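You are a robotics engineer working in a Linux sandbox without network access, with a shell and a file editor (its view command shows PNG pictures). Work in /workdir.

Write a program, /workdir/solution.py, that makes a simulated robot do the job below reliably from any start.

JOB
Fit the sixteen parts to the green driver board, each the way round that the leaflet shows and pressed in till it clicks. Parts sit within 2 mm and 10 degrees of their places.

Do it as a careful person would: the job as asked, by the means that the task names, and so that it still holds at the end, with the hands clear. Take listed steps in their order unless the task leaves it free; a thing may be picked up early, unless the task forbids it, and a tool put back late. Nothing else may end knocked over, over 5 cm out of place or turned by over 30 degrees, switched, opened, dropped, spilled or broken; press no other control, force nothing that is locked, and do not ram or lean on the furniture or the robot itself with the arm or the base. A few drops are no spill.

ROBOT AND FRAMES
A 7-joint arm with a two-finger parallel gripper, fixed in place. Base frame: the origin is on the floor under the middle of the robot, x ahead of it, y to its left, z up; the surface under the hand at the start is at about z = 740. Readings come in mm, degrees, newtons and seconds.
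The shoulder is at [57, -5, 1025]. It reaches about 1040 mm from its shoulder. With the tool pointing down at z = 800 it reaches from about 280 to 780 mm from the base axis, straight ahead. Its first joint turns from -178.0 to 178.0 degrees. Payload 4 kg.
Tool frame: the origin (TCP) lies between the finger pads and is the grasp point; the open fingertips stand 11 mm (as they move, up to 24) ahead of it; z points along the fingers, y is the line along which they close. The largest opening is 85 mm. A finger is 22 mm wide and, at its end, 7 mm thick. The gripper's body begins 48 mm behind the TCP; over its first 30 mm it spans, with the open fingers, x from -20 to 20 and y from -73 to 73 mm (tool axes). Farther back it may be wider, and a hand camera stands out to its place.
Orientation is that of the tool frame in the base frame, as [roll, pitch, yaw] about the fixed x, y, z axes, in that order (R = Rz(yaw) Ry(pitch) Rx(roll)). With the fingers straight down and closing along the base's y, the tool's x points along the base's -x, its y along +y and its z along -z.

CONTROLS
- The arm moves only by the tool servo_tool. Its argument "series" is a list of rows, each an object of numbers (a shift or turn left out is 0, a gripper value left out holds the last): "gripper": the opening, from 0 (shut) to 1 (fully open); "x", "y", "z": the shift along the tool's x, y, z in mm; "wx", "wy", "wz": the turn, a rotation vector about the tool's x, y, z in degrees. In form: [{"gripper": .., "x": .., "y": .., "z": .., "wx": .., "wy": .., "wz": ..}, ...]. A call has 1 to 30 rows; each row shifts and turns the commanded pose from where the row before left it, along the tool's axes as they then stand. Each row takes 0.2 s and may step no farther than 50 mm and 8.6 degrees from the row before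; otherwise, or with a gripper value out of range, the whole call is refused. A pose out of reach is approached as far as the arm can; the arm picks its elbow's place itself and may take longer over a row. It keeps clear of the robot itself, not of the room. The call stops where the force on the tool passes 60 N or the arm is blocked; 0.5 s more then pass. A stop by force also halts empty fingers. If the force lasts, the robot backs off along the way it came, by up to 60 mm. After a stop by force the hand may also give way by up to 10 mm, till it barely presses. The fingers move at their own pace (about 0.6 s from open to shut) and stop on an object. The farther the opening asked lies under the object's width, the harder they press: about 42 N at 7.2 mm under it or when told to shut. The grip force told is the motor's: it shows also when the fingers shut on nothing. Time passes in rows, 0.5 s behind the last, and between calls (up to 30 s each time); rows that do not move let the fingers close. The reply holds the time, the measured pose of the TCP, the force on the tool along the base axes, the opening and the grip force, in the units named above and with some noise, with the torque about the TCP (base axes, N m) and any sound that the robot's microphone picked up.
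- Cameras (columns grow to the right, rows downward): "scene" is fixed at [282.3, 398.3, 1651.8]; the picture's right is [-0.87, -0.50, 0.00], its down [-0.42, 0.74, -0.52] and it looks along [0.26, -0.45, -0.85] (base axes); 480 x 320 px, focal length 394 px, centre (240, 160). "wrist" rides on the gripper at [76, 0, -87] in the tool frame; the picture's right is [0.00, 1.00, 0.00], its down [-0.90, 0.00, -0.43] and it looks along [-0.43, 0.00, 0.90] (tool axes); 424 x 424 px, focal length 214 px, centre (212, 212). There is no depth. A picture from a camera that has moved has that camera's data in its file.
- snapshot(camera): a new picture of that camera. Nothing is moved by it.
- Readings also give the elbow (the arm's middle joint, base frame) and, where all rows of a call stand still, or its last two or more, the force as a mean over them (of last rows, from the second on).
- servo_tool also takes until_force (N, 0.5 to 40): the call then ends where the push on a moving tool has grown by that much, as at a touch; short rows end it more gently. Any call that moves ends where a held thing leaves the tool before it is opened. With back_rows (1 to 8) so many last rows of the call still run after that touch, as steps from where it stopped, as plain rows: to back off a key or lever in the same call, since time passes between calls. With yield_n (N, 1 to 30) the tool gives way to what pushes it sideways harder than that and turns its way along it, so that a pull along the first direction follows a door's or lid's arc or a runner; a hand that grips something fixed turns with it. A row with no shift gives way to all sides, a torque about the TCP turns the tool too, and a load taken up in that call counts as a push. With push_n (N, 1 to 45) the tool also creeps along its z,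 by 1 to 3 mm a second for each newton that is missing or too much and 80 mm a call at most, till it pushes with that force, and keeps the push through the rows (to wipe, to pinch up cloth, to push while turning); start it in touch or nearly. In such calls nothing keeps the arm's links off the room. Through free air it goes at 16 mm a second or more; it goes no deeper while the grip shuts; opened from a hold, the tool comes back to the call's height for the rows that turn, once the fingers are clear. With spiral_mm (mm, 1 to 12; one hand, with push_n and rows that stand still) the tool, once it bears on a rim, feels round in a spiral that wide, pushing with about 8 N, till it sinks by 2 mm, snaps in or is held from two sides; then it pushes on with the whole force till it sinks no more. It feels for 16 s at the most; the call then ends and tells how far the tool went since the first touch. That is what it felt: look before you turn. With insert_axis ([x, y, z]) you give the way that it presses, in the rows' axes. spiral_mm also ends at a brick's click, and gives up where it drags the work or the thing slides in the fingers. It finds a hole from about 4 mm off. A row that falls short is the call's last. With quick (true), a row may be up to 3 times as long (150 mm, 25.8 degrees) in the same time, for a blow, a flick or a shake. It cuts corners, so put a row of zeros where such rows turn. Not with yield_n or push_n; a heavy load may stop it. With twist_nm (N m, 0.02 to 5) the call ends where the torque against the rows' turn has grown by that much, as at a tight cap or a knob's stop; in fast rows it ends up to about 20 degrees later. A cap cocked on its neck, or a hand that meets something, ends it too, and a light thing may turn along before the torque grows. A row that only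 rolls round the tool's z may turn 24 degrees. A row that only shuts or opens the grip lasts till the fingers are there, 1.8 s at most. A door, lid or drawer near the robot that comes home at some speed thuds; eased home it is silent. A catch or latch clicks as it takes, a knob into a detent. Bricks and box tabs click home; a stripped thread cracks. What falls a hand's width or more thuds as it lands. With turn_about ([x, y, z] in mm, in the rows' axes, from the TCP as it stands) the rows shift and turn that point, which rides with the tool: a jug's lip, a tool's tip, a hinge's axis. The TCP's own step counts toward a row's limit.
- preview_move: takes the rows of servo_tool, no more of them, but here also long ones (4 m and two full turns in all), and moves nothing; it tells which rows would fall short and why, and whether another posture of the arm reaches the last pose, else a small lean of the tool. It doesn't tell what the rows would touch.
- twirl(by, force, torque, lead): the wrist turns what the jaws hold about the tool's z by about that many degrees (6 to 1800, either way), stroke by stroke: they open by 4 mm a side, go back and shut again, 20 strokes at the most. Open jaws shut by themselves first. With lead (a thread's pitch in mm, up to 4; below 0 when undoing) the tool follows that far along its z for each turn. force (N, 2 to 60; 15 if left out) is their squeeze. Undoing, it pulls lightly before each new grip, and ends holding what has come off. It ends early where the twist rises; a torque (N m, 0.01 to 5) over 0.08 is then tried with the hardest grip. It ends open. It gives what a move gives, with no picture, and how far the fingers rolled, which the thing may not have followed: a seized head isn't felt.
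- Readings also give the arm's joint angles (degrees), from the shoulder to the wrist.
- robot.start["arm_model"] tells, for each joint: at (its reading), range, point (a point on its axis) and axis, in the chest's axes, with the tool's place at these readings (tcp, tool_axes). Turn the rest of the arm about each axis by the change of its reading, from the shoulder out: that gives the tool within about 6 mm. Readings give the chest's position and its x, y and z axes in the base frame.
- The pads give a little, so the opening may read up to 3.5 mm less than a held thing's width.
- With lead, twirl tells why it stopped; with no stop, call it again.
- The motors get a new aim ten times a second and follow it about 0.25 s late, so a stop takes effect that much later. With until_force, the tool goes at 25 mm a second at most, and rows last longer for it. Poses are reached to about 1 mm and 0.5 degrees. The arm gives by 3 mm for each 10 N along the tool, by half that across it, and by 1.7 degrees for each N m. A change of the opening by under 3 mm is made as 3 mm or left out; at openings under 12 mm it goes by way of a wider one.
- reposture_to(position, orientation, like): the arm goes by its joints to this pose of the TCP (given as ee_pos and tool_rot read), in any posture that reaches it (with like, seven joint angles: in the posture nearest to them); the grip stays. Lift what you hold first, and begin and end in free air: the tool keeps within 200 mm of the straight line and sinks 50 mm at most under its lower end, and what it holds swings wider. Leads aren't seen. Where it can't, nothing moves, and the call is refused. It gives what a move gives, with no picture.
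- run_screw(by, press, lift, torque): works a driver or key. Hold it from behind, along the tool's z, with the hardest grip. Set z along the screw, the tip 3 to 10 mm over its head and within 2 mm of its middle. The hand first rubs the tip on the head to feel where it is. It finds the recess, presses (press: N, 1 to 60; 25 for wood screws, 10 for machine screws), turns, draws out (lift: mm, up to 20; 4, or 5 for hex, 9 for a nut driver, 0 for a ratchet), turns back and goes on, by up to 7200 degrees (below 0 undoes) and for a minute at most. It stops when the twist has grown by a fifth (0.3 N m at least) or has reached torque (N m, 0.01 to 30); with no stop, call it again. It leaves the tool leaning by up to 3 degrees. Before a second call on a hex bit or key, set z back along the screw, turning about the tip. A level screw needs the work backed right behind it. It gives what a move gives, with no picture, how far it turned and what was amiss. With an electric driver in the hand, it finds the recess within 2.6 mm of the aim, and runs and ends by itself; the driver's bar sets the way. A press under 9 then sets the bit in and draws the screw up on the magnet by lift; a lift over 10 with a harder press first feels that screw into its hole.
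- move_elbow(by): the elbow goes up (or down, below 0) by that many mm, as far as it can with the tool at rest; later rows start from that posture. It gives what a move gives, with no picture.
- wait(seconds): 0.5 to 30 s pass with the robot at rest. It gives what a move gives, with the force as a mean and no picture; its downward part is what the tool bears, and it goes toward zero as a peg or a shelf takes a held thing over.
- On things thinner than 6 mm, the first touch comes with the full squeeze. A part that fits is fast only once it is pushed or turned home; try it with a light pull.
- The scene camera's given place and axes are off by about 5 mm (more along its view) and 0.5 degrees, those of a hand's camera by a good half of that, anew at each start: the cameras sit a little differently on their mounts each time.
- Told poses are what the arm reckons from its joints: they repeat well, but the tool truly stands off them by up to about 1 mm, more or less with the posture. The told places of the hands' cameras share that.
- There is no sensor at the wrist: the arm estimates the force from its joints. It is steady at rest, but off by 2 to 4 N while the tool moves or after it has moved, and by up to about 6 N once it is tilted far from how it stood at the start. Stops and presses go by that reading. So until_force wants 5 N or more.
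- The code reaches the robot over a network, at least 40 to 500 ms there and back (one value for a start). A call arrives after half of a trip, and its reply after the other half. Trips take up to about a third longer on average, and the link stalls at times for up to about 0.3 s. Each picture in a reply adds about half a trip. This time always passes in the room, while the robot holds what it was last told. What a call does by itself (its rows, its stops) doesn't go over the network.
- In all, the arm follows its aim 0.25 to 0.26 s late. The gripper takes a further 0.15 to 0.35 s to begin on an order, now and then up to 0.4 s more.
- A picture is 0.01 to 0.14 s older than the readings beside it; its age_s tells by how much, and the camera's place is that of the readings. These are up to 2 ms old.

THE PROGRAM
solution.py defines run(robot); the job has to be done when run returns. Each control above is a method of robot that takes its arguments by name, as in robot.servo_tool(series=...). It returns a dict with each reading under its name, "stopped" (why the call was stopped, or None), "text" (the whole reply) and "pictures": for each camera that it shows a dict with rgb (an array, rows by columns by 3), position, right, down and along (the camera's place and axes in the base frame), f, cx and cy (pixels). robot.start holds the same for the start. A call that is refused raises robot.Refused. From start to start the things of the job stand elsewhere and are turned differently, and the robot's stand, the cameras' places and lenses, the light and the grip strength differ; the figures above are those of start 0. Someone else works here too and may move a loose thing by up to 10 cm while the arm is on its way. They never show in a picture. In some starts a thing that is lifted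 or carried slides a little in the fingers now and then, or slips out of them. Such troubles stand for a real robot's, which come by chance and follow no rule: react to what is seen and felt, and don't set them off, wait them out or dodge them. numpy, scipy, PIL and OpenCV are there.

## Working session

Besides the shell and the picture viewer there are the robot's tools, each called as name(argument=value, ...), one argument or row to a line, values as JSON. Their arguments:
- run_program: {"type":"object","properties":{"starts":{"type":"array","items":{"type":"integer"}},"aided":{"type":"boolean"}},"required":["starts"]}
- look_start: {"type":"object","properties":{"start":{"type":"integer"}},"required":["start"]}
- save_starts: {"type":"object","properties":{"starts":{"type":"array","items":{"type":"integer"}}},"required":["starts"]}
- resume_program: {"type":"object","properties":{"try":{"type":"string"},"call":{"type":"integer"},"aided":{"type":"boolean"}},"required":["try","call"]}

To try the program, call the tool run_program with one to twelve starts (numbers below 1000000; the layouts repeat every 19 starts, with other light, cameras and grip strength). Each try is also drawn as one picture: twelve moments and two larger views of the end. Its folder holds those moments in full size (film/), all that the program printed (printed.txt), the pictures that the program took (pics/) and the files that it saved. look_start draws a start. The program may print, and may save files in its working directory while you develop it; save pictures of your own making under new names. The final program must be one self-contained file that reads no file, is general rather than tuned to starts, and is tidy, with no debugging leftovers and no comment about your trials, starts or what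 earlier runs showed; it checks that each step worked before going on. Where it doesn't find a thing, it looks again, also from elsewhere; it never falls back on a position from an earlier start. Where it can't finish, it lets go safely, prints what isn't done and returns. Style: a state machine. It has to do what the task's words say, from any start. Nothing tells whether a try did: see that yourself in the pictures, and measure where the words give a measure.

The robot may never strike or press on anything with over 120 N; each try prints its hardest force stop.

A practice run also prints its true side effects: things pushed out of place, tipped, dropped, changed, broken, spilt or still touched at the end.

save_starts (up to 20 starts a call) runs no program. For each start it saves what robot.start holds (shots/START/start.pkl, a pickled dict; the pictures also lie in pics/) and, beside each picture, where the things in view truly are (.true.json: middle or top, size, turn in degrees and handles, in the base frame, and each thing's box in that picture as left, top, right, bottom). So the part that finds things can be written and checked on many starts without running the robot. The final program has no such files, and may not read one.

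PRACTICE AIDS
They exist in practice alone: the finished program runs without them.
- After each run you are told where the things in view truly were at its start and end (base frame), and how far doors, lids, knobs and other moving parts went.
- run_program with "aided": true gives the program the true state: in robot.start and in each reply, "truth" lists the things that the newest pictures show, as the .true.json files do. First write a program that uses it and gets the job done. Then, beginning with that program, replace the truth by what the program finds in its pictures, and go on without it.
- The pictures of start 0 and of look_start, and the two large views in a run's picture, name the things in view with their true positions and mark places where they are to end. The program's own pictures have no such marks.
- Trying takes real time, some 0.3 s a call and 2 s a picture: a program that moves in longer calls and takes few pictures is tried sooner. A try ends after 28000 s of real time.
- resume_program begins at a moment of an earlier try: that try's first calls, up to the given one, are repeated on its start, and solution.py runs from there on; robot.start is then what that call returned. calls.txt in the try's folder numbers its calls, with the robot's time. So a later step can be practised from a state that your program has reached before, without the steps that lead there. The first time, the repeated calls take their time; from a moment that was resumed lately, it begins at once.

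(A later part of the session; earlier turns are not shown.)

```bash
cd /workdir && cat src/f_ground.py; cat dev/trace.py; cat dev/lib.py; cat dev/build.sh; cat dev/seg.sh
```

```text
# --------------------------------------------------------------------------- the ground that the parts lie on
#
# The tray's and the leaflet's frames lie on the table, with x away from the robot.

PADS = [((-111, 112.5), (160, 324.5)), ((-74.5, 112.5), (-320, -160))]
HOLDERS = [((80, 92), (-299, -281)), ((14.5, 26.5), (-292, -268)), ((-45.5, -33.5), (-292, -268))]
TRAY_SHAPE = Shape([Solid("white", 150, 350, (0, TRAY - TABLE)), *[Solid("red", x, y, (0, FOAM - TABLE)) for x, y in PADS],
                    *[Solid("red", x, y, (0, FOAM + 7 - TABLE)) for x, y in HOLDERS]])
LABEL_SHAPE = Shape([Solid("white", (-144, -124), (239, 339), (0, TRAY - TABLE))])
LEAFLET_SHAPE = Shape([Solid("white", (0, 20), 216, (0, 300))])
LEAFLET_LEAN = 29
TABLE_TOP = ((-350, 330), (-620, 600))


def is_pink(tone):
    return (tone[..., 1] > 0.08) & (tone[..., 2] > -0.14)


def is_pale(tone):
    return (tone[..., 0] > 4.85) & (tone[..., 2] > -0.2)


def is_cloth(tone):
    return (tone[..., 1] - tone[..., 2] < -0.36) & (tone[..., 2] > 0)


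def find_tray(views):
    """The tray's pose, from its two pink pads; None if they are not in the views."""
    boxes = [(weight, np.mean(x), np.mean(y), np.ptp(x) / 2 + rim, np.ptp(y) / 2 + rim) for x, y in PADS for weight, rim in ((2, 0), (-1, 16))]
    place, yaw, score = best_match(from_above(views, FOAM, is_pink), boxes, range(-12, 13, 2), 360)
    if score < 0.4:
        return None
    steps = np.linspace(0.05, 0.95, 14)[:, None]
    rims = [np.array([[x[i], y[j], FOAM - TABLE] for i, j in ((0, 0), (1, 0), (1, 1), (0, 1), (0, 0))]) for x, y in PADS]
    points = np.array([a + steps * (b - a) for rim in rims for a, b in zip(rim, rim[1:])])
    outward = np.array([np.cross(unit(side[1] - side[0]), Z) for side in points])[:, None]
    reds = [tones(blur(view.rgb, 0.7))[..., :2].sum(2) for view in views]

    def frame(p):
        return Pose(turn(p[2] / 5 * Z), (*p[:2], TABLE))

    def dullness(p, reach):
        total = 0
        for view, red in zip(views, reds):
            inner, outer = (view.project(frame(p) @ (points + side * reach * outward))[0] for side in (-1, 1))
            shown = np.minimum(*(sample(np.isinf(view.fingers).astype("f4"), uv) for uv in (inner, outer))) > 0.99
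            total -= np.clip(sample(red, inner) - sample(red, outer), 0, 0.3)[shown].sum()
        return total

    best = np.array([*place, 5 * yaw])
    for reach in (5, 1.5):
        best = optimize.minimize(dullness, best, (reach,), "Nelder-Mead", options={
            "initial_simplex": best + reach * np.vstack([np.zeros(3), np.eye(3)]), "xatol": 0.15, "fatol": 1}).x
    return frame(best)


def find_leaflet(views, tray):
    """The pose of the leaflet that leans behind the tray; None if it is not in the views."""
    pale = from_above(views, TABLE, is_pale)
    pale[(FIELD - tray.t[:2]) @ tray.R[:2, 0] < TRAY_SHAPE.hi[0] + 10] = 0
    place, yaw, score = best_match(pale, [(2, 10, 0, 10, 210), (-1, 2, 0, 18, 240)], range(-16, 17), 260)
    return Pose(turn(yaw * Z) @ turn(LEAFLET_LEAN * Y), (*place, TABLE)) if score > 0.4 else None


class Relief:
    """The height of everything on the table, on a grid of 1 mm."""

    ORIGIN, SIZE = FIELD[0, 0].astype(int), tuple(int(n * CELL) for n in FIELD.shape[:2])

    def __init__(self, heights):
        self.heights = heights

    def with_bodies(self, bodies):
        heights = self.heights.copy()
        for shape, pose in bodies:
            points, middle, distance = pose @ shape.tips, pose @ shape.middle, 100 * shape.radius
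            lo = np.maximum(points.min(0)[:2].astype(int) - 1 - self.ORIGIN, 0)
            hi = np.minimum(points.max(0)[:2].astype(int) + 2 - self.ORIGIN, self.SIZE)
            if (hi > lo).all():
                lens = Lens(Pose(np.c_[Y, X, -Z], middle + distance * Z), distance, self.SIZE)
                lens.centre = (middle[:2] - self.ORIGIN + 0.5)[::-1]
                area = heights[lo[0]:hi[0], lo[1]:hi[1]]
                np.maximum(area, middle[2] + distance - shape.draw(lens, pose, (*lo[::-1], *hi[::-1]))[1], out=area)
        return Relief(heights)

    def widened(self, margin):
        return Relief(cv2.dilate(self.heights, cv2.getStructuringElement(cv2.MORPH_ELLIPSE, (2 * margin + 1,) * 2)))

    def under(self, points):
        cell = np.clip(np.rint(points[..., :2]).astype(int) - self.ORIGIN, 0, np.subtract(self.SIZE, 1))
        return self.heights[cell[..., 0], cell[..., 1]]

    def clearance(self, points):
        """How far the lowest of these points (along the last axis but one) is above the relief."""
        return (points[..., 2] - self.under(points)).min(-1)


class Ground:
    """What stands fixed on the table: the tray, the leaflet and the cloth."""

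    def __init__(self, views, tray, leaflet):
        self.tray, self.leaflet = tray, leaflet
        local = (FIELD - tray.t[:2]) @ tray.R[:2, :2]
        cloth = (from_above(views, TABLE + 8, is_cloth) > 0.4) & (np.abs(local) > TRAY_SHAPE.hi[:2] + 12).any(2)
        cloth = cv2.morphologyEx(cloth.astype("u1"), cv2.MORPH_OPEN, np.ones((7, 7), "u1"))
        for outline in cv2.findContours(grow(cloth, 3).astype("u1"), cv2.RETR_EXTERNAL, cv2.CHAIN_APPROX_SIMPLE)[0]:
            cv2.fillConvexPoly(cloth, cv2.convexHull(outline), 1)
        cloth = cloth > 0
        behind = (FIELD - leaflet.t[:2]) @ np.c_[unit(leaflet.R[:2, 0]), leaflet.R[:2, 1]]
        on_table = np.all([(lo < local[..., i]) & (local[..., i] < hi) for i, (lo, hi) in enumerate(TABLE_TOP)], 0)
        self.open = on_table & ~cloth & ~((behind[..., 0] > 0) & (np.abs(behind[..., 1]) < LEAFLET_SHAPE.hi[1]))
        heights = np.where(local[..., 1] > TABLE_TOP[1][1], 2000, np.where(cloth, TABLE + 25, TABLE)).astype("f4")
        relief = Relief(np.kron(heights, np.ones((int(CELL),) * 2, "f4")))
        self.relief = relief.with_bodies([(TRAY_SHAPE, tray), (LEAFLET_SHAPE, leaflet)])

    def is_open(self, points):
        """Whether a part could lie at these places."""
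        cell = np.rint((points[..., :2] - FIELD[0, 0]) / CELL).astype(int)
        inside = ((cell >= 0) & (cell < FIELD.shape[:2])).all(-1)
        return inside & self.open[cell[..., 0] * inside, cell[..., 1] * inside]


# ======== development trace
import pickle, time, traceback, sys
LOG=open('x.txt','w');np.set_printoptions(precision=1,suppress=True,linewidth=200)
def say(*a): print(*a,file=LOG,flush=True)
class Spy:
    def __init__(s,r): s.r,s.start,s.Refused,s.n,s.pics=r,r.start,r.Refused,globals().get('CALL0',0),0
    def __getattr__(s,name):
        def f(**k):
            try: o=getattr(s.r,name)(**k)
            except s.Refused as e: say('    REFUSED',name,str(e)[:90]);raise
            s.n+=1
            if name=='snapshot':
                s.pics+=1;s.truth=o.get('truth')
                if o.get('heard'): say('    #%d snap heard'%s.n,o['heard'])
                return o
            if name=='preview_move': s.text=o['text'];return o
            st=(o['stopped'] or '').replace('; the commanded pose is now the measured one','').replace('the force on the tool changed by as much as was asked','TOUCH').split('; the comm')[0]
            if (st or o.get('heard') or name=='reposture_to') and 'push_n' not in k: say('    #%d'%s.n,name[:5],{a:b for a,b in k.items() if a in('push_n','spiral_mm')} or '',np.array(o['ee_pos']),'F',np.array(o['force']),'gap',o['finger_gap'],st,o.get('heard') or '')
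            s.last=o;return o
        return f
EV=[]
def P(p): return (p.R,p.t)
def wrap(owner,name,after):
    f=owner[name] if isinstance(owner,dict) else getattr(owner,name)
    def g(*a,**k):
        r=f(*a,**k);after(r,*a,**k);return r
    owner.__setitem__(name,g) if isinstance(owner,dict) else setattr(owner,name,g)
G=globals()
def tl(R): return '%+d'%(angle_between(R[:,2],-Z)*np.sign(R[2,0]+1e-6))
def _look(v,arm): v.n=arm.robot.n;v.force=arm.reply['force'];EV.append(('view',v.n,arm.gap,P(arm.mount),arm.robot.truth,v.told.t))
wrap(Arm,'look',_look)
def _study(r,job,part,views):
    if r: b=r[0];say('   study',part.kind,len(views),b.middle,'tilt%d'%angle_between(b.pose.R[:,2],Z),'sup%d mis%.2f lead%.2f so%.2f'%(b.support,b.misfit,lead(r),b.stands_out()));EV.append(('study',[v.n for v in views],b.kind,P(b.pose)))
wrap(Job,'study',_study)
def _inhand(h,kind,view,hold,others,jarred):
    m=SHAPES[kind].middle
    say('   #%d hand'%view.n,h@m-hold@m,turn_of(h.R@hold.R.T),'gap',view.gap);EV.append(('hand',view.n,kind,P(view.tool@h),P(hold)))
wrap(G,'in_hand',_inhand)
def _fb(r,views,board,softs,*a,**k):
    if views: EV.append(('board',[v.n for v in views],P(r[0]),P(board),r[2]))
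    say('   board',len(views),r[0].t-board.t,turn_of(r[0].R@board.R.T),'mis%.2f'%r[2])
wrap(G,'fit_board',_fb)
def _ab(r,views,board,socket,*a):
    EV.append(('local',[v.n for v in views],P(r[0]),P(board),r[1]))
    say('      local',r[0]@socket.mouth.t-board@socket.mouth.t,turn_of(r[0].R@board.R.T),'n%d mis%.2f'%(len(r[1]),np.median(r[1] or [0])))
wrap(G,'adjust_board',_ab)
def _obs(r,job):
    if not r: t=job.arm.measured();o=job.offset(t@job.hold,job.local);say('      offset',o.t,turn_of(o.R));EV.append(('offset',job.arm.robot.n,job.socket.kind,P(o),job.misses,P(job.local@Pose(job.twin,job.socket.mouth.t)),P(t)))
wrap(Job,'observe',_obs)
def _bear(r,job,force,*a):
    arm=job.arm;tip='tip%.1f'%job.tipped.angle_to(job.local) if job.tipped is not job.local else ''
    if job.hold: o=job.offset(arm.measured()@job.hold,job.tipped);d=(o.t[:2],'depth %.1f/%.1f'%(-o.t[2],-job.offset(arm.measured()@job.gripped,job.tipped).t[2]),turn_of(o.R))
    else: d=('height %.1f'%sys._getframe(2).f_locals['height'](),)
    say('    #%d bear'%arm.robot.n,force,*d,'F',job.tipped.R.T@arm.reply['force'],'g%.1f'%arm.gap,tip,arm.reply.get('heard') or '',(arm.reply['stopped'] or '')[:40])
wrap(Job,'bear',_bear)
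wrap(Plan,'first_grasp',lambda r,pl,pose,*a:say('   grasp',r and ('%.1f w%.1f s%.1f tilt%s'%(r[0],r[2],r[3],tl((pose@r[1]).R)))))
wrap(G,'rough_grasp',lambda r,part,*a:say('   rough',r and ('%.1f w%.1f tilt%s'%(r[0],r[2],tl((part.pose@r[1]).R)))))
wrap(Plan,'staging',lambda r,pl,hold,*a:say('   staging %.1f'%r[0],r[1] and (r[1].t,'down',-r[1].R[2],tl((r[1]@hold.inv()).R))))
wrap(G,'spot_parts',lambda r,*a:r and say('   spotted',[(p.kind[:6],p.middle.round().astype(int).tolist()) for p in r]))
wrap(Arm,'can_follow',lambda r,arm,poses:r or say('   cannot',arm.aim.t,tl(arm.aim.R),np.array(arm.reply['joint angles']),'->',poses[-1].t,tl(poses[-1].R),arm.robot.text[17:90]))
_S=Sighting.__init__
def _sight(s,*a):
    _S(s,*a);who=sys._getframe(1).f_code.co_name
    if who in('pick','verify'):
        j=sys._getframe(1).f_locals['self'];EV.append((who,[v.n for v in s.views],s.kind,P(s.pose)))
        say('   #%d seen'%s.views[-1].n,*((s.middle-j.part.middle,) if who=='pick' else (j.offset(s.pose,j.board).t,turn_of(j.offset(s.pose,j.board).R))),'sup%d mis%.2f'%(s.support,s.misfit))
Sighting.__init__=_sight
def light(p): return p and (p.kind,P(p.pose),p.support,p.misfit)
def run(robot):
    spy=Spy(robot);job=Job(spy);state=job.survey;t0=time.time();STATES={}
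    if G.get('PROFILE'): import cProfile;prof=cProfile.Profile(time.process_time);prof.enable()
    if 'RESTORE' in G: state=RESTORE(job)
    try:
        while state:
            if state.__name__=='choose':
                STATES[spy.n]=dict(board=P(job.board),mount=P(job.arm.mount),aim=P(job.arm.aim),loose=[light(p) for p in job.loose],fitted={SOCKETS.index(s):P(p) for s,p in job.fitted.items()},
                    tray=P(job.ground.tray),leaflet=P(job.ground.leaflet));STATES['ground']=(job.ground.open,job.ground.relief.heights.astype('i2'))
            say('#%d t%d %s'%(spy.n,job.arm.reply['t'],state.__name__.upper()),(job.socket.kind,SOCKETS.index(job.socket)) if state.__name__ in('inspect','seek') else '')
            state=state()
            if 'HOOK' in G: state=HOOK(job,state)
            if time.time()-t0>G.get('BUDGET',3000) and state and state.__name__ in('choose','inspect','seek','survey'): say('OUT OF TIME');state=job.leave
            pickle.dump((EV,STATES),open('ev.pkl','wb'))
    except Exception: say(traceback.format_exc());print(traceback.format_exc()[-600:])
    if G.get('PROFILE'): prof.disable();prof.dump_stats('prof.out')
    import resource;print('MB',resource.getrusage(0).ru_maxrss//1024,end=' ')
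    print('fitted',len(job.fitted),'calls',spy.n,'pics',spy.pics,'real %d cpu %d sim %d'%(time.time()-t0,time.process_time(),job.arm.reply['t']),'fails',{SOCKETS.index(k[1]):v for k,v in job.tries.items() if isinstance(k,tuple) and k[0]=='failures' and v})
import glob,os,pickle,json,sys,time
os.environ.setdefault('OPENBLAS_NUM_THREADS','1')
for _f in sorted(glob.glob('/workdir/src/*.py')): exec(compile(open(_f).read(),_f,'exec'))
def overlay(view,shape,pose,half=36,scale=4,col=(255,255,0),rot=False):
    uv,_=view.project(pose@shape.middle);l,t=(uv-half).astype(int)
    pad=cv2.copyMakeBorder(view.rgb,200,200,200,200,0);l=int(np.clip(l,-190,540));t=int(np.clip(t,-190,540))
    im=cv2.resize((255*(pad[t+200:t+200+2*half,l+200:l+200+2*half]/255.)**.8).astype('u1'),None,fx=scale,fy=scale,interpolation=cv2.INTER_CUBIC)
    class V:pass
    v=Lens(view.camera,view.f*scale,(1,1));v.centre=(view.centre-(l,t))*scale
    lab,_=shape.draw(v,pose,(0,0,im.shape[1],im.shape[0]))
    rnd=np.array([s.form=='round' for s in shape.solids]+[False])[lab//FACES]&(lab%FACES>1);lab=np.where(rnd,lab//FACES*FACES+2,lab)
    pins=np.array([bool(s.pins) for s in shape.solids]+[False])[lab//FACES];lab=np.where(pins,lab//FACES*FACES,lab)
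    e=(lab!=np.roll(lab,1,0))|(lab!=np.roll(lab,1,1));im[e]=(im[e]*.5+np.array(col)*.5).astype('u1')
    return im[::-1,::-1] if rot else im
def sheet(ims,n,name,size=None):
    if size: ims=[cv2.resize(i,(size,size),interpolation=cv2.INTER_AREA) if i.shape[:2]!=(size,size) else i for i in ims]
    ims=list(ims)+[ims[0]*0]*(-len(ims)%n)
    cv2.imwrite(f'/workdir/pics/{name}.png',np.vstack([np.hstack(ims[i:i+n]) for i in range(0,len(ims),n)])[...,::-1])
def text(im,s,y=12):
    im=np.ascontiguousarray(im);cv2.putText(im,s,(2,y),0,.42,(0,0,0),3);cv2.putText(im,s,(2,y),0,.42,(255,255,255),1);return im
np.set_printoptions(precision=2,suppress=True,linewidth=170)
def load(d):
    D=pickle.load(open(d+'/log.pkl','rb'))
    for l in D['log']:
        if l['pic']['rgb'].ndim<3: l['pic']['rgb']=cv2.imdecode(l['pic']['rgb'],1)
    return D
def mosaic(views,z,x0=380,x1=1000,y0=-560,y1=700,s=1.2):
    yy,xx=np.meshgrid(np.arange(y1,y0,-1/s),np.arange(x1,x0,-1/s));W=np.dstack([xx,yy,xx*0+z]);best=xx*0;out=np.zeros((*xx.shape,3),'u1')
    for v in views:
        uv,d=v.project(W);u,w=(uv-.5).astype('f4').transpose(2,0,1)
        ok=cv2.remap((~grow(np.isfinite(v.fingers),6)).astype('u1'),u,w,0)>0;sc=ok/np.linalg.norm(W-v.camera.t,axis=-1)
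        m=sc>best;out[m]=cv2.remap(v.rgb,u,w,cv2.INTER_CUBIC)[m];best=np.maximum(best,sc)
    return out
DATA={int(d.split('start')[1]):d for d in glob.glob('/workdir/runs/00[789]_start*')}
KIND={'controller module':'controller','pulse timer chip':'chip','power module':'power module','capacitor':'capacitor','motor driver':'driver','terminal plug':'plug','relay':'relay','red fuse':'red fuse','yellow fuse':'yellow fuse'}
def pmap(f,xs):
    import multiprocessing as mp
    with mp.get_context('fork').Pool(2) as p: return p.map(f,xs,1)
def pk(p): return (p.R,p.t)
def outline(view,bodies,scale=2,im=None,col=(255,255,0)):
    if im is None: im=cv2.resize((255*(view.rgb/255.)**.8).astype('u1'),None,fx=scale,fy=scale,interpolation=cv2.INTER_CUBIC)
    v=Lens(view.camera,view.f*scale,im.shape[1::-1]);v.centre=view.centre*scale
    for sh,p in bodies:
        w=sh.window(v,p,2)
        if w is None: continue
        m=(sh.draw(v,p,w)[0]>=0).astype('u1');e=m>cv2.erode(m,np.ones((3,3),'u1'));c=im[w[1]:w[3],w[0]:w[2]];c[e]=(c[e]*.4+np.array(col)*.6).astype('u1')
    return im
def calib(s,_c={}):
    if not _c:_c.update(pickle.load(open('/workdir/dev/cal2.pkl','rb')))
    return [Pose(*p) for p in _c[s]]
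def world(s):
    D=load(DATA[s]);b,m=calib(s);vs=[View(l['pic'],l['gap'],m) for l in D['log'] if l['tag']=='survey'];T=find_tray(vs);G=Ground(vs,T,find_leaflet(vs,T))
    socks=[(k.shape,b@k.mouth) for k in SOCKETS];rel=G.relief.with_bodies([(BOARD_SHAPE,b)]+socks);close={}
    for l in D['log']:
        if isinstance(l['tag'],tuple): close.setdefault(l['tag'],[]).append(View(l['pic'],l['gap'],m))
    return D,b,vs,G,socks,rel,close
def instances(kind):
    M={}
    for o in pickle.load(open('/workdir/dev/inst.pkl','rb')):
        if o['k']==kind:
            m=M.setdefault(o['s'],calib(o['s'])[1]);yield o,[View({**p,'rgb':cv2.imdecode(p['rgb'],1)},g,m) for p,g in o['views']],Pose(*o['pose'])
class Run:
    "a traced run: views by call number, estimates, truth"
    def __init__(s,d):
        s.d='/workdir/runs/'+d;s.EV,s.S=pickle.load(open(s.d+'/ev.pkl','rb'));s.V={e[1]:e for e in s.EV if e[0]=='view'};s.mounts={}
        s.F=dict(zip([int(l.split()[0]) for l in open(s.d+'/calls.txt') if l.strip().endswith('snapshot')],sorted(glob.glob(s.d+'/pics/*_wrist.png'),key=lambda f:int(f.split('/')[-1].split('_')[0]))[1:]))
        C=sorted(s.F);F={};off=0;keys=sorted(s.V)
        for i,n in enumerate(keys):
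            off=min(range(off,off+4),key=lambda o:sum(k-o not in s.F or k-o+1 in s.F for k in keys[i:i+6])+3*(n-o not in s.F));F[n]=s.F.get(n-off)
        if len(s.V[keys[0]])>5:
            fs=sorted(glob.glob(s.d+'/pics/*_wrist.json'),key=lambda f:int(f.split('/')[-1].split('_')[0]));K=collections.defaultdict(list)
            for f in fs: K[tuple(json.load(open(f))['position'])].append(f)
            F={n:min(K[tuple(s.V[n][5])] or ['/0_x.json'],key=lambda f:abs(int(f.split('/')[-1].split('_')[0])-n*1.03))[:-4]+'png' for n in keys}
        s.F=F
    def view(s,n):
        j=json.load(open(s.F[n][:-3]+'json'));j=j.get('camera',j);j['rgb']=cv2.imread(s.F[n])[...,::-1].copy()
        e=s.V[n];m=s.mounts.setdefault(e[3][1].tobytes(),Pose(*e[3]));v=View(j,e[2],m);v.n=n;return v
    def get(s,tag,n): return [e for e in s.EV if e[0]==tag and (e[1]==n or isinstance(e[1],list) and e[1][-1]==n)]
    def truth(s,n,name): return [t for t in s.V[n][4] or [] if KIND.get(t['name'],t['name'])==name]
    def state(s,n): return s.S[max(k for k in s.S if k!='ground' and k<=n)]
    def ground(s,n):
        st=s.state(n);g=Ground.__new__(Ground);g.tray,g.leaflet=Pose(*st['tray']),Pose(*st['leaflet']);g.open=s.S['ground'][0];g.relief=Relief(s.S['ground'][1].astype('f4'));return g,Pose(*st['board']),st
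def oddsim(e,mat):
    o=e.odds(e.levels[MATERIALS.index(mat)]);return np.dstack([np.clip(-o*110,0,255),np.clip(o*110,0,255),0*o]).astype('u1')
#!/bin/bash
# usage: build.sh [final | extra python lines]
cd /workdir
if [ "$1" = final ]; then cat src/*.py > solution.py; else cat src/*.py dev/trace.py > solution.py; printf '%s\n' "$@" >> solution.py; fi
python3 -c "import ast;ast.parse(open('solution.py').read())" && wc -l solution.py
#!/bin/bash
# seg.sh run_start from to  (call numbers)
awk -v a=$2 -v b=$3 '/^#/{n=substr($1,2)+0} n>=a&&n<=b' /workdir/runs/$1/x.txt | sed 's/  */ /g; s/\[ /[/g; s/ \]/]/g' | cut -c1-${4:-150}
```

```bash
cd /workdir && cat dev/ins.py; python3 dev/ins.py 028; dev/seg.sh 028_start3 560 620
```

```text
import re,glob,sys,collections
import numpy as np
rows=collections.defaultdict(list)
for f in sorted(sum((glob.glob(f'runs/{r}_start*/x.txt') for r in sys.argv[1:]),[])):
    cur=None
    for l in open(f):
        m=re.match(r"#\d+ t\d+ INSPECT \('([a-z ]+)'",l)
        if m: kind=m[1]
        m=re.search(r"grasp .* w([\d.]+) .*tilt(\S+)",l)
        if m: g=f'w{float(m[1]):.0f}t{m[2]}'
        if re.match(r'#\d+ t\d+ INSERT',l): cur=[f.split('/')[1][-2:].lstrip('t')+l.split()[0],g];rows[kind].append(cur)
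        m=re.search(r'bear (\d+) .*depth (\S+)/(\S+)',l)
        if m and m[1] in('8','15','24','31'): cur.append(m[3]+('*' if 'snap' in l else ''))
        elif m and 'snap' in l: cur.append('*'+m[1])
        m=re.search(r'bear (6|22) height (\S+)',l)
        if m: cur.append(('h'+m[2] if m[1]=='6' else '')+('P*' if 'snap' in l else ''))
for k,r in rows.items():
    bad=[x for x in r if not any('*' in y and 'P' not in y for y in x)]
    good=[x for x in r if x not in bad]
    print(k,len(r),'gripped clicks',len(good),'at stage',collections.Counter(len(x)-2 for x in good),'d8 %.1f'%np.mean([float(x[2].rstrip('*')) for x in good if x[2][0]!='*'] or [0]),'pre %s'%np.round(np.percentile([float(x[-2]) for x in good if len(x)>3 and '*' not in x[-2]] or [0],[0,50,100]),1))
    for x in bad: print('    ',' '.join(x))
controller 6 gripped clicks 1 at stage Counter({3: 1}) d8 0.8 pre [0.9 0.9 0.9]
     12#92 w18t-37 1.8 3.6 4.3 h2.8 P*
     14#94 w18t+7 1.6 1.7 3.9 h3.0 P*
     17#83 w18t+14 1.5 2.3 3.7 h1.7 P*
     3#80 w18t+14 1.3 1.5 3.2 h2.8 
     5#102 w18t+0 -0.8 0.8 3.9 h2.2 P*
chip 6 gripped clicks 0 at stage Counter() d8 0.0 pre [0. 0. 0.]
     12#154 w16t+24 0.8 2.1 2.2 h5.9
     14#154 w36t+36 2.9 3.7 3.7 h3.4 P*
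     15#128 w16t-36 1.5 2.8 3.0 h4.6 P*
     17#179 w16t+0 0.8 1.7 3.1 h3.3 P*
     3#206 w16t+0 0.7 1.8 3.7 h2.1 P*
     5#158 w36t+15 1.0 1.1 2.9 h3.6 P*
capacitor 7 gripped clicks 5 at stage Counter({2: 5}) d8 0.6 pre [-0.6  1.   1.5]
     3#263 w16t+45 1.3 1.4 1.5
     3#277 w16t+45 1.5 1.9 2.0 4.8 h4.4  h3.8 P*
power module 6 gripped clicks 2 at stage Counter({3: 2}) d8 0.0 pre [-0.5  0.4  1.3]
     14#303 w20t-29 1.1 3.0 4.0 h2.5 P*
     15#314 w20t+7 1.8 3.6 4.9 h1.9 P*
     17#301 w20t-1 2.4 3.9 3.9 h3.0 P*
     3#342 w42t-19 2.0 3.7 5.6 h2.6 P*
driver 24 gripped clicks 3 at stage Counter({3: 3}) d8 5.1 pre [4.1 5.3 6.5]
     12#597 w15t+2 3.8 4.1 4.2 h2.5 P*
     12#652 w15t+0 2.8 2.9 3.1 h2.6 P*
     12#702 w15t-1 4.1 4.2 4.2 h2.0 P*
     12#763 w15t+0 4.6 4.6 4.7 h2.0 P*
     14#368 w15t+0 4.5 4.7 4.7 h1.7 P*
     14#487 w15t-1 4.3 4.4 4.4 h1.5 P*
     14#540 w20t-1 3.5 3.6 3.6 h1.8 P*
     14#659 w15t+0 4.3 4.4 4.5 h1.5 P*
     15#380 w15t-8 4.2 4.2 4.3 h1.8 P*
     15#431 w15t+0 4.4 4.4 4.5 h1.6 P*
     15#595 w15t+0 4.3 4.5 4.5 h1.7 P*
     15#712 w15t+0 5.0 5.1 5.2 h1.2 P*
     17#348 w15t+0 3.7 3.8 3.9 h2.2 P*
     17#397 w20t+9 4.3 4.3 4.4 h1.8 P*
     17#452 w15t-1 3.9 4.0 4.1 h2.2 P*
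     17#503 w20t+1 3.5 3.5 3.6 h2.1 P*
     3#392 w15t+0 4.2 4.3 4.3 h1.7 P*
     3#439 w15t+1 3.6 3.7 3.7 h2.0 P*
     3#532 w15t+7 4.5 4.6 4.7 h1.6 P*
     5#425 w15t+0 4.7 4.8 4.9 h1.4 P*
     5#521 w15t+0 4.9 4.9 5.0 h1.5 P*
plug 31 gripped clicks 23 at stage Counter({3: 12, 2: 7, 5: 2, 4: 2}) d8 0.9 pre [-17.6   2.2   3.7]
     14#709 w16t+0 1.0 1.0 1.3
     14#764 w13t+1 0.5 0.7 0.9
     14#826 w13t+0 1.1 0.9 1.1
     15#804 w16t+0 1.1 1.2 1.5
     3#585 w16t+0 1.7 1.9 2.1 2.5
     3#840 w16t+0 0.3 0.3 0.4
     5#628 w13t-1 1.6 1.7 2.0 2.3 h4.7 
     5#734 w13t+0 0.5 0.4 0.8
yellow fuse 6 gripped clicks 6 at stage Counter({3: 4, 2: 2}) d8 0.8 pre [0.3 2.2 3. ]
red fuse 7 gripped clicks 5 at stage Counter({3: 3, 2: 2}) d8 0.6 pre [-0.5  1.6  3.1]
     12#1056 w19t+51 -1.3 -1.1 0.0 4.1
     14#975 w19t+51 0.7 0.8 2.4 2.7 h-11.1
relay 15 gripped clicks 12 at stage Counter({3: 11, 2: 1}) d8 0.7 pre [-0.2  2.6  3.8]
     14#1151 w28t+15 -0.4 1.2 1.3
     3#1130 w12t+0 1.0 1.1 1.2
     5#988 w12t-8 1.1 1.2 1.4
#565 t829 PICK 
 grasp 1.7 w15.6 s5.0 tilt+0
 #568 seen [0. -0.3 -0.] sup685 mis0.15
#574 t841 WEIGH 
 #576 hand [-0.1 -0.1 -0.8] [0.1 0.1 -0.3] gap 16.0
#576 t841 CARRY 
 #579 hand [-0.1 0. -0.9] [-0.1 0.3 0.3] gap 16.0
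 local [0.1 -0.4 -0.3] [0. 0. -0.] n9 mis0.11
 offset [0.6 -0.6 30.4] [0.3 -0.2 -0.7]
#579 t846 ALIGN 
 #581 hand [-0. 0.1 -0.7] [-0.1 0.1 0.3] gap 16.0
 local [0.1 -0.4 -0.1] [0. -0. -0.] n9 mis0.14
 offset [0.3 0. 4.5] [-0.2 -0. -0.3]
#585 t853 INSERT 
 #587 bear 5 [-0.4 0.2] depth -0.2/0.5 [-0.1 0.1 -0.3] F [-0.9 0.4 4.8] g16.0 
 #588 bear 8 [-1. 0.3] depth 1.0/1.7 [-0.1 0.2 -0.3] F [2.6 1.3 8.4] g16.0 
 #589 bear 15 [-1.1 0.3] depth 1.2/1.9 [-0.2 0.3 -0.2] F [5.4 1.7 14.9] g16.0 
 #590 bear 24 [-1.1 0.2] depth 1.4/2.1 [-0.3 0.4 -0.2] F [9.7 2.4 23.9] g16.0 
 #591 bear 31 [-0.9 0.2] depth 1.8/2.5 [-0.3 0.5 -0.2] F [12.9 2.9 30.7] g16.0 
 #592 bear 3 [-0.7 0.2] depth 1.8/2.5 [-0.1 0.2 -0.3] F [-0.5 1.3 3.3] g16.0 
#592 t870 RELEASE 
#595 t874 VERIFY 
 local [0.4 -0.5 -0.2] [0.1 0. 0.] n9 mis0.14
 #597 seen [-0.3 0.6 1.2] [-5.3 1.1 0.9] sup282 mis0.13
 cannot [795.2 109. 836.3] -30 [29.4 57.2 42.5 74.3 120.6 -37.2 15.5] -> [778.3 61.4 832.1] -29 row 16, 17, 18, 19, 20, 21, 22, 23, 24 (row 16: joint 
 cannot [795.2 109. 836.3] -30 [29.4 57.2 42.5 74.3 120.6 -37.2 15.5] -> [778.3 61.4 832.1] -29 row 14, 15, 16, 17, 18, 19, 20, 21, 22, 23, 24 (row 14
 cannot [795.2 109. 836.3] -30 [29.4 57.2 42.5 74.3 120.6 -37.2 15.5] -> [778.3 61.4 832.1] -29 row 16, 17, 18, 19, 20, 21, 22, 23, 24 (row 16: joint 
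 study plug 3 [736.7 93. 781.9] tilt148 sup95 mis0.46 lead0.07 so0.84
#607 t883 INSPECT ('plug', 8)
 study plug 2 [735.8 91.9 783.8] tilt154 sup-29 mis0.36 lead1.00 so0.96
#614 t888 CHOOSE 
#614 t888 INSPECT ('plug', 8)
 study plug 2 [574.2 408.3 757.3] tilt88 sup676 mis0.08 lead0.12 so1.00
 study plug 2 [610.6 355.2 765.4] tilt0 sup665 mis0.14 lead0.18 so1.00
 cannot [634.7 393.2 813.1] -42 [21.6 50.3 -17.6 97.2 142. 10.6 45.5] -> [586.7 464.3 816.6] -42 row 26, 27 (row 26: joint 2, 5, 7 at its end (1 is at
 study plug 3 [574.2 408.1 757.1] tilt90 sup760 mis0.10 lead0.23 so1.00
```

```bash
cd /workdir && cat dev/r4.py dev/r5.py dev/r6.py; cat dev/x_base.py
```

```text
exec(open('dev/lib.py').read())
import re
D=[]
for dd in sorted(sum((glob.glob(f'runs/{r}_*') for r in sys.argv[1:]),[])):
    R=Run(dd[5:]);O=[e for e in R.EV if e[0]=='offset'];cur=None
    for l in open(dd+'/x.txt'):
        m=re.match(r'#(\d+) t\d+ INSERT',l)
        if m:
            o=[e for e in O if e[1]<=int(m[1])][-1];cur=dict(run=dd[-2:],n=int(m[1]),kind=o[2],mouth=Pose(*o[5]),tool=Pose(*o[6]),B=Pose(*R.state(int(m[1]))['board']),st={},miss=o[4]);D.append(cur)
        m=re.search(r'bear (\d+) \[(.*?)\] depth (\S+)/(\S+) .* F \[(.*?)\]',l)
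        if m: cur['st'][int(m[1])]=(np.array(m[2].split(),float),float(m[4]),np.array(m[5].split(),float),'snap' in l,'tip' in l)
pickle.dump([{**d,'mouth':pk(d['mouth']),'tool':pk(d['tool']),'B':pk(d['B'])} for d in D],open('/tmp/ins.pkl','wb'))
ok=[];bad=[]
for d in D:
    s=d['st'];good=any(v[3] for v in s.values()) or d['kind'] in MODULE_TOPS and s[24][1]>2
    if 15 in s and not s[15][3] and not s[8][3] and d['kind']!='driver': (ok if good else bad).append((round(s[15][1]-s[5][1],1),round(s[15][1]-s[8][1],1),s[15][1],d['kind'][:2]))
print('ok',*['%.1f/%.1f/%.1f%s'%x for x in sorted(ok)[:22]]);print('bad',*['%.1f/%.1f/%.1f%s'%x for x in sorted(bad)])
A=[];Yv=[]
for d in D:
    s=d['st']
    if 24 in s and not s[24][3] and s[24][1]>0.3:
        r=d['tool'].t-SHOULDER;rad=unit(r*(1,1,0));ax=np.array([rad,np.cross(Z,rad)])
        F=ax@d['B'].R@(s[24][2]-s[3][2]*0);x=ax@d['mouth'].R@np.r_[s[24][0]-s[5][0],0];lean=ax@d['tool'].R[:,2]
        A.append([1,np.linalg.norm(r[:2])/100-5,*lean]);Yv.append([*F,*x])
A,Yv=np.array(A),np.array(Yv);c=np.linalg.lstsq(A,Yv,rcond=None)[0];print(len(A),'rows: 1,radius,lean_r,lean_t; cols: Fr Ft xr xt\n',c,'res',(Yv-A@c).std(0))
exec(open('dev/lib.py').read())
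np.set_printoptions(precision=1)
D=pickle.load(open('/tmp/ins.pkl','rb'))
for i,d in enumerate(D):
    s=d['st'];good=any(v[3] for v in s.values())
    if d['kind'] in('plug','relay') and (not good or d['miss']):
        M=Pose(*d['mouth']);T=Pose(*d['tool']);rad=unit((T.t-SHOULDER)*(1,1,0))
        print(d['run'],d['n'],d['kind'][:2],'OK ' if good else 'bad','out',(M.R.T@rad)[:2],'toolx',(M.R.T@T.R[:,0])[:2],*[f"|{k}:{s[k][0]}{s[k][1]}" for k in(5,8,24,3) if k in s],'tip' if s[8][4] else '')
for k in('plug','relay'):
    G=[d for d in D if d['kind']==k and any(v[3] for v in d['st'].values())]
    o=np.array([d['st'][3][0] for d in G]);print(k,'final offsets mean',o.mean(0),'sd',o.std(0))
    t=np.array([Pose(*d['tool']).R.T@Pose(*d['mouth']).R@np.r_[d['st'][3][0],0] for d in G]);print('  in tool',t.mean(0),t.std(0))
    t=np.array([Pose(*d['mouth']).R@np.r_[d['st'][3][0],0] for d in G]);print('  in base',t.mean(0),t.std(0))
exec(open('dev/lib.py').read())
def one(dd):
    R=Run(dd[5:]);out=[];hands={e[1] for e in R.EV if e[0]=='hand'}
    keys=sorted(k for k in R.S if k!='ground')
    for n in sorted(R.V):
        if n in hands or not R.F[n] or n<keys[0]: continue
        st=R.S[min([k for k in keys if k>=n] or [keys[-1]])];st0=R.state(n);B=Pose(*st['board']);v=R.view(n)
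        fitted={SOCKETS[i]:Pose(*p) for i,p in st['fitted'].items()}
        if st['fitted'].keys()!=st0['fitted'].keys() and n not in keys: continue
        for s in sockets_in_view(v,B):
            dist=np.linalg.norm(B@s.mouth.t-v.camera.t)
            if dist>220: continue
            others=[(SHAPES[k.kind],B@p) for k,p in fitted.items() if k is not s]
            a=patch_of(v,s.shape,B@s.mouth,others,0.9,stiffness=5);b=patch_of(v,SHAPES[s.kind],B@fitted.get(s,s.home),others+[(s.shape,B@s.mouth)],0.9,stiffness=5)
            if a and b and a.shown>0.7*a.cover.sum() and b.shown>0.5*b.cover.sum(): out.append((dd[-2:],n,SOCKETS.index(s),s.kind,s in fitted,a.misfit,b.misfit,dist))
    return out
D=sum(pmap(one,sorted(glob.glob('runs/028*'))),[]);pickle.dump(D,open('/tmp/r6.pkl','wb'))
for k in SHAPES:
    for f in(0,1):
        x=np.array([d[5:7] for d in D if d[3]==k and d[4]==f])
        if len(x): print(k[:6],'full ' if f else 'empty',len(x),'bare',np.percentile(x[:,0],[2,10,50,90,98]),'part',np.percentile(x[:,1],[2,10,50,90,98]),'logratio',np.percentile(np.log(x[:,0]/x[:,1]),[2,10,50,90,98]))
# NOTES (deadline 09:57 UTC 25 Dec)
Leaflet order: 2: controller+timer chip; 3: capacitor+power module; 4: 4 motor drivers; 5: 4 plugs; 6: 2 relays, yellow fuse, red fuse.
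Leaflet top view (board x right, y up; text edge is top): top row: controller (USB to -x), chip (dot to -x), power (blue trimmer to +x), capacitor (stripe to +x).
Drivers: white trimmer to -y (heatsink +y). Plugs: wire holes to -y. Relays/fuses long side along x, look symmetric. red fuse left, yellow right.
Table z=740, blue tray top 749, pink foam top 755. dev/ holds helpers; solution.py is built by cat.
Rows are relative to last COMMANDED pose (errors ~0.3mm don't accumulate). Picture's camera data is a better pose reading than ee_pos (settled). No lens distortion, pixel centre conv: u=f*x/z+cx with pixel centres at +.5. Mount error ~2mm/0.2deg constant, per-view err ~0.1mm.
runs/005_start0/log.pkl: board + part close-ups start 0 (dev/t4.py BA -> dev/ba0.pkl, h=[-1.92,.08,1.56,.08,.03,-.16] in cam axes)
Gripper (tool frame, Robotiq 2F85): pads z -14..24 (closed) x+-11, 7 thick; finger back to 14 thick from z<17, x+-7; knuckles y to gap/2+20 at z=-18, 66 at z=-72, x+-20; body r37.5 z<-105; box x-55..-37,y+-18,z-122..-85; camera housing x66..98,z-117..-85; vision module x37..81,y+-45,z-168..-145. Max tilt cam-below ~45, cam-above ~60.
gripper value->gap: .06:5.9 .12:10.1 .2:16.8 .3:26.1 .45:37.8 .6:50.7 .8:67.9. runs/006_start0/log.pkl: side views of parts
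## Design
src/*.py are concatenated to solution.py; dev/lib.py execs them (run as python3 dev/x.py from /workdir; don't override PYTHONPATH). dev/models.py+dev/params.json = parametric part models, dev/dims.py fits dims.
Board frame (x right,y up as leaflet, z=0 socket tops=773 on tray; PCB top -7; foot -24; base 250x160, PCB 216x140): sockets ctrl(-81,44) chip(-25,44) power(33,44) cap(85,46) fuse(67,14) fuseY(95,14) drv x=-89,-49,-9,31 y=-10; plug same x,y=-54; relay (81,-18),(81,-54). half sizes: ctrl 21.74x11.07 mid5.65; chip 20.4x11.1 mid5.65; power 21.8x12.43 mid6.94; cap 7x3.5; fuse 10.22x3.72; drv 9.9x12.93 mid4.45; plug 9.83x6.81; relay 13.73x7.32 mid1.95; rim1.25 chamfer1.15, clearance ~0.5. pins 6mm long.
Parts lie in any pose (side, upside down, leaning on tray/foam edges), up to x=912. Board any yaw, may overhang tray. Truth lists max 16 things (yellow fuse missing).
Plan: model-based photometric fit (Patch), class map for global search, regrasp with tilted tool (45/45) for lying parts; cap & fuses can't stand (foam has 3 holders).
IK posture() in src/g_arm.py matches robot to 2deg; reposture_to(like=) works (20deg/s, settles). Servo line lags ~2-3mm at reply when arm is stretched. Keep prints SHORT in runs (tool output echoes them); write logs to files. ~3 min real per 75 pictures.
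Tray 700x300 with 2 pink pads fixed; glare can whiten parts. Dataset runs (dev/e5.py, load(dir) in dev/lib.py): runs/007_*, 008_*, 009_*.
027 ran WITHOUT trace (pure src). A full run takes ~75 min real (4 parallel), ~2300 s sim. Relay/fuse print is on both sides (symmetric, verified).
028: 6 parallel = 47 min (simulator-limited, cpu ~100s each). 4/6; fails: start 3 plug false-fitted 4mm high, start 12 chip + red fuse
def resume_job(robot,d,call,sock):
    "a job as it stood after this call of an earlier try"
    E,S=pickle.load(open('/workdir/runs/%s/ev.pkl'%d,'rb'));st=S[max(k for k in S if k!='ground' and k<=call)]
    spy=Spy(robot);job=Job(spy);job.arm.mount=Pose(*st['mount']);job.socket=SOCKETS[sock];job.twin=np.eye(3)
    job.board=Pose(*[e for e in E if e[0]=='board' and e[1][-1]<=call][-1][2]);job.fitted={SOCKETS[i]:Pose(*p) for i,p in st['fitted'].items()}
    g=Ground.__new__(Ground);g.tray,g.leaflet,g.open,g.relief=Pose(*st['tray']),Pose(*st['leaflet']),S['ground'][0],Relief(S['ground'][1].astype('f4'));job.ground=g
    hs=[e for e in E if e[0]=='hand' and e[1]<=call]
    if hs: job.hold=job.gripped=Pose(*hs[-1][4])
    return job
def tru(job,kind=None):
    T=job.arm.reply.get('truth') or [];m=job.arm.measured()@job.hold@SHAPES[job.socket.kind].middle
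    t=min(T,key=lambda x:np.linalg.norm(np.array(x['centre'])-m));b=[x for x in T if x['name']=='driver board']
    return t,b and b[0]
def off(job): return (job.board@job.socket.mouth).inv()@(job.arm.measured()@job.hold)
```

```bash
cd /workdir && python3 dev/r4.py 028 | cut -c1-250; dev/seg.sh 028_start12 150 205; dev/seg.sh 028_start12 1030 1130
```

```text
ok -0.2/0.1/1.1ch 0.1/0.1/-17.6pl 0.5/0.1/1.7co 0.6/0.1/2.2pl 0.7/0.1/2.6pl 0.7/0.3/1.4re 0.8/0.1/0.5re 0.8/0.3/-0.5po 1.0/0.2/2.8pl 1.1/0.0/2.0pl 1.1/0.2/2.1pl 1.2/0.1/0.9co 1.3/0.4/1.3po 1.7/0.2/1.3pl 1.7/0.8/2.3co 1.8/0.4/2.6pl 1.8/0.6/1.8pl 1.8/0
bad 0.0/0.0/0.3pl 0.1/0.0/1.0pl 0.1/0.1/0.8re 0.3/-0.2/0.9pl 0.3/-0.1/0.4pl 0.3/0.2/0.7pl 0.5/0.1/1.2pl 0.5/0.1/1.7pl 0.7/0.1/1.2re 1.1/0.2/-1.1re 1.2/0.1/1.1re 1.2/0.4/1.9ca 1.4/0.2/1.9pl 1.8/0.1/1.4ca 3.2/1.6/1.2re
54 rows: 1,radius,lean_r,lean_t; cols: Fr Ft xr xt
 [[-6.52  0.04  0.15  0.01]
 [-1.46 -0.42  0.16  0.  ]
 [-1.8  -2.2  -0.15 -0.12]
 [-2.57 -2.27 -0.37  0.33]] res [1.94 1.37 0.41 0.19]
#154 t235 INSERT 
 #156 bear 5 [0.2 -0.6] depth 0.2/-0.7 [-0.1 0.2 -0.2] F [-0.1 -1.2 3.3] g16.6 tip4.3 
 #157 bear 8 [0.2 -0.6] depth 1.7/0.8 [0. 0.3 -0.3] F [-0.1 1.3 8.5] g16.6 tip4.3 
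 #158 bear 15 [-0.2 -0.3] depth 2.9/2.1 [-0.2 0.5 -0.2] F [-0.1 2. 14.7] g16.6 tip4.3 
 #159 bear 24 [-0.2 -0.3] depth 3.0/2.2 [-0.2 0.7 -0.3] F [0.4 4.7 24.5] g16.6 tip4.3 
 #160 bear 3 [0.2 -0.5] depth 2.3/1.4 [0.1 0.3 -0.1] F [-0.6 0.6 2.9] g16.6 tip4.3 
#160 t251 RELEASE 
#163 t254 VERIFY 
 local [-0.4 0.2 -0.3] [0.1 0. -0.] n6 mis0.13
 #165 seen [0.9 0. 6.] [-1.5 6.7 1.9] sup-31 mis0.58
 study chip 3 [469.4 -69. 782.5] tilt70 sup-157 mis0.95 lead1.00 so0.53
#172 t269 PRESS 
 #177 bear 6 height 5.9 F [1.2 -0.8 5.8] g0.0 tip4.3 
 #178 bear 3 height 6.7 F [0.2 -0.4 2.8] g0.0 tip4.3 
#180 t291 VERIFY 
 local [0.2 0.3 -0.2] [0.2 -0.1 -0.1] n9 mis0.10
 #182 seen [-0.9 -0.6 0.8] [-3.1 -15.4 -3.5] sup-196 mis0.26
 study chip 3 [476.1 -53.5 781.5] tilt85 sup-165 mis0.68 lead1.00 so0.48
#189 t307 INSPECT ('chip', 1)
 study chip 2 [472.2 -63.6 778.8] tilt24 sup93 mis0.34 lead0.67 so0.70
 study chip 3 [472.1 -63.6 778.8] tilt23 sup-4 mis0.30 lead1.00 so0.67
 spotted [('chip', [841, 208, 742])]
#201 t336 CHOOSE 
#201 t336 INSPECT ('chip', 1)
 study chip 2 [876.8 208.4 783.5] tilt113 sup164 mis0.62 lead0.15 so0.38
 study chip 3 [865.9 208.3 791.9] tilt107 sup5 mis0.47 lead1.00 so0.48
 study chip 4 [865.5 203.5 794.] tilt68 sup-90 mis0.59 lead1.00 so0.37
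#1037 t1606 PICK 
 grasp 9.3 w18.8 s5.0 tilt+51
 #1041 seen [-0.3 0.2 0.] sup558 mis0.15
#1047 t1621 WEIGH 
 #1049 hand [2.6 -0.5 -1.2] [2. 1.3 -1.9] gap 19.2
#1049 t1621 CARRY 
 #1053 hand [1. -0.3 1.2] [1.9 0.3 -2.2] gap 19.2
 local [0.1 0.1 0.1] [-0. 0.2 -0.1] n9 mis0.14
 offset [1. -3.1 28.6] [-0.7 -0.1 0.5]
#1053 t1630 ALIGN 
 #1055 hand [1.2 -0.4 1.4] [2.1 0.3 -2.4] gap 19.2
 local [-0.1 -0. -0.] [0.1 0.2 -0.1] n9 mis0.12
 offset [0.1 0.2 3.9] [0.2 0. -0.1]
#1056 t1634 INSERT 
 #1058 bear 5 [-0.1 -0.1] depth -0.4/-2.2 [-0.4 0.1 -0.1] F [2.6 0.6 4.7] g19.2 
 #1059 bear 8 [-0.4 0.7] depth 0.6/-1.3 [-0.2 0.3 -0.1] F [1.9 0.9 8.6] g19.2 
 #1060 bear 15 [-0.2 0.9] depth 0.8/-1.1 [-0.5 0.4 -0.1] F [1.4 1.3 15.7] g19.2 
 #1061 bear 24 [0.1 2.6] depth 1.9/0.0 [-0.5 0.3 -0.3] F [1.8 -0. 23.5] g19.2 
 #1062 bear 31 [1.8 7.9] depth 5.9/4.1 [0.1 -0.1 0.1] F [0.1 -8.1 30.6] g13.4 
 #1063 bear 3 [0.7 -2.] depth 8.9/7.1 [-0.7 0.2 -0.1] F [2.4 -0.6 2.5] g0.0 stopped in row 5: the held thing left th
#1063 t1651 LOST 
#1064 t1653 SEEK ('red fuse', 13)
 spotted [('red fu', [508, 25, 768])]
#1075 t1661 CHOOSE 
#1075 t1661 INSPECT ('red fuse', 13)
 study red fuse 2 [507.7 23.7 768.4] tilt88 sup381 mis0.58 lead0.35 so1.00
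 study red fuse 3 [507.8 23.7 768.3] tilt88 sup307 mis0.44 lead1.00 so0.99
 study red fuse 4 [507.9 23.7 768.2] tilt88 sup254 mis0.47 lead1.00 so0.93
 study red fuse 5 [507.9 23.7 768.2] tilt88 sup339 mis0.41 lead1.00 so0.94
 cannot [473.3 -36.1 805.6] +0 [41. 62.5 81.8 112.9 113.2 -72.4 -110.6] -> [533.5 73.1 811.5] -29 row 6, 7, 8, 9, 10, 11, 12, 13, 14 (row 6: joint 7 a
 study red fuse 6 [507.9 23.6 768.1] tilt87 sup297 mis0.39 lead1.00 so0.95
#1097 t1696 PICK 
 grasp None
 rough None
#1097 t1696 DRAG 
#1097 t1696 INSPECT ('red fuse', 13)
 #1105 repos [596.2 23. 901.2] F [-0.7 -1.8 -0.1] gap 84.8 
 study red fuse 2 [508. 23.7 768.] tilt88 sup419 mis0.28 lead0.93 so1.00
 study red fuse 3 [508. 23.6 768.] tilt88 sup304 mis0.28 lead1.00 so0.85
 study red fuse 4 [508. 23.7 768.1] tilt88 sup298 mis0.25 lead1.00 so0.88
#1118 t1736 PICK 
 grasp None
 rough None
#1118 t1736 DRAG 
#1118 t1736 INSPECT ('red fuse', 13)
 #1125 repos [577.9 -16.3 902.4] F [-0.3 2.6 0.5] gap 84.8 
 study red fuse 2 [508. 23.9 768.3] tilt88 sup112 mis0.29 lead0.47 so0.84
 study red fuse 3 [508. 23.9 768.5] tilt87 sup208 mis0.27 lead1.00 so0.89
```

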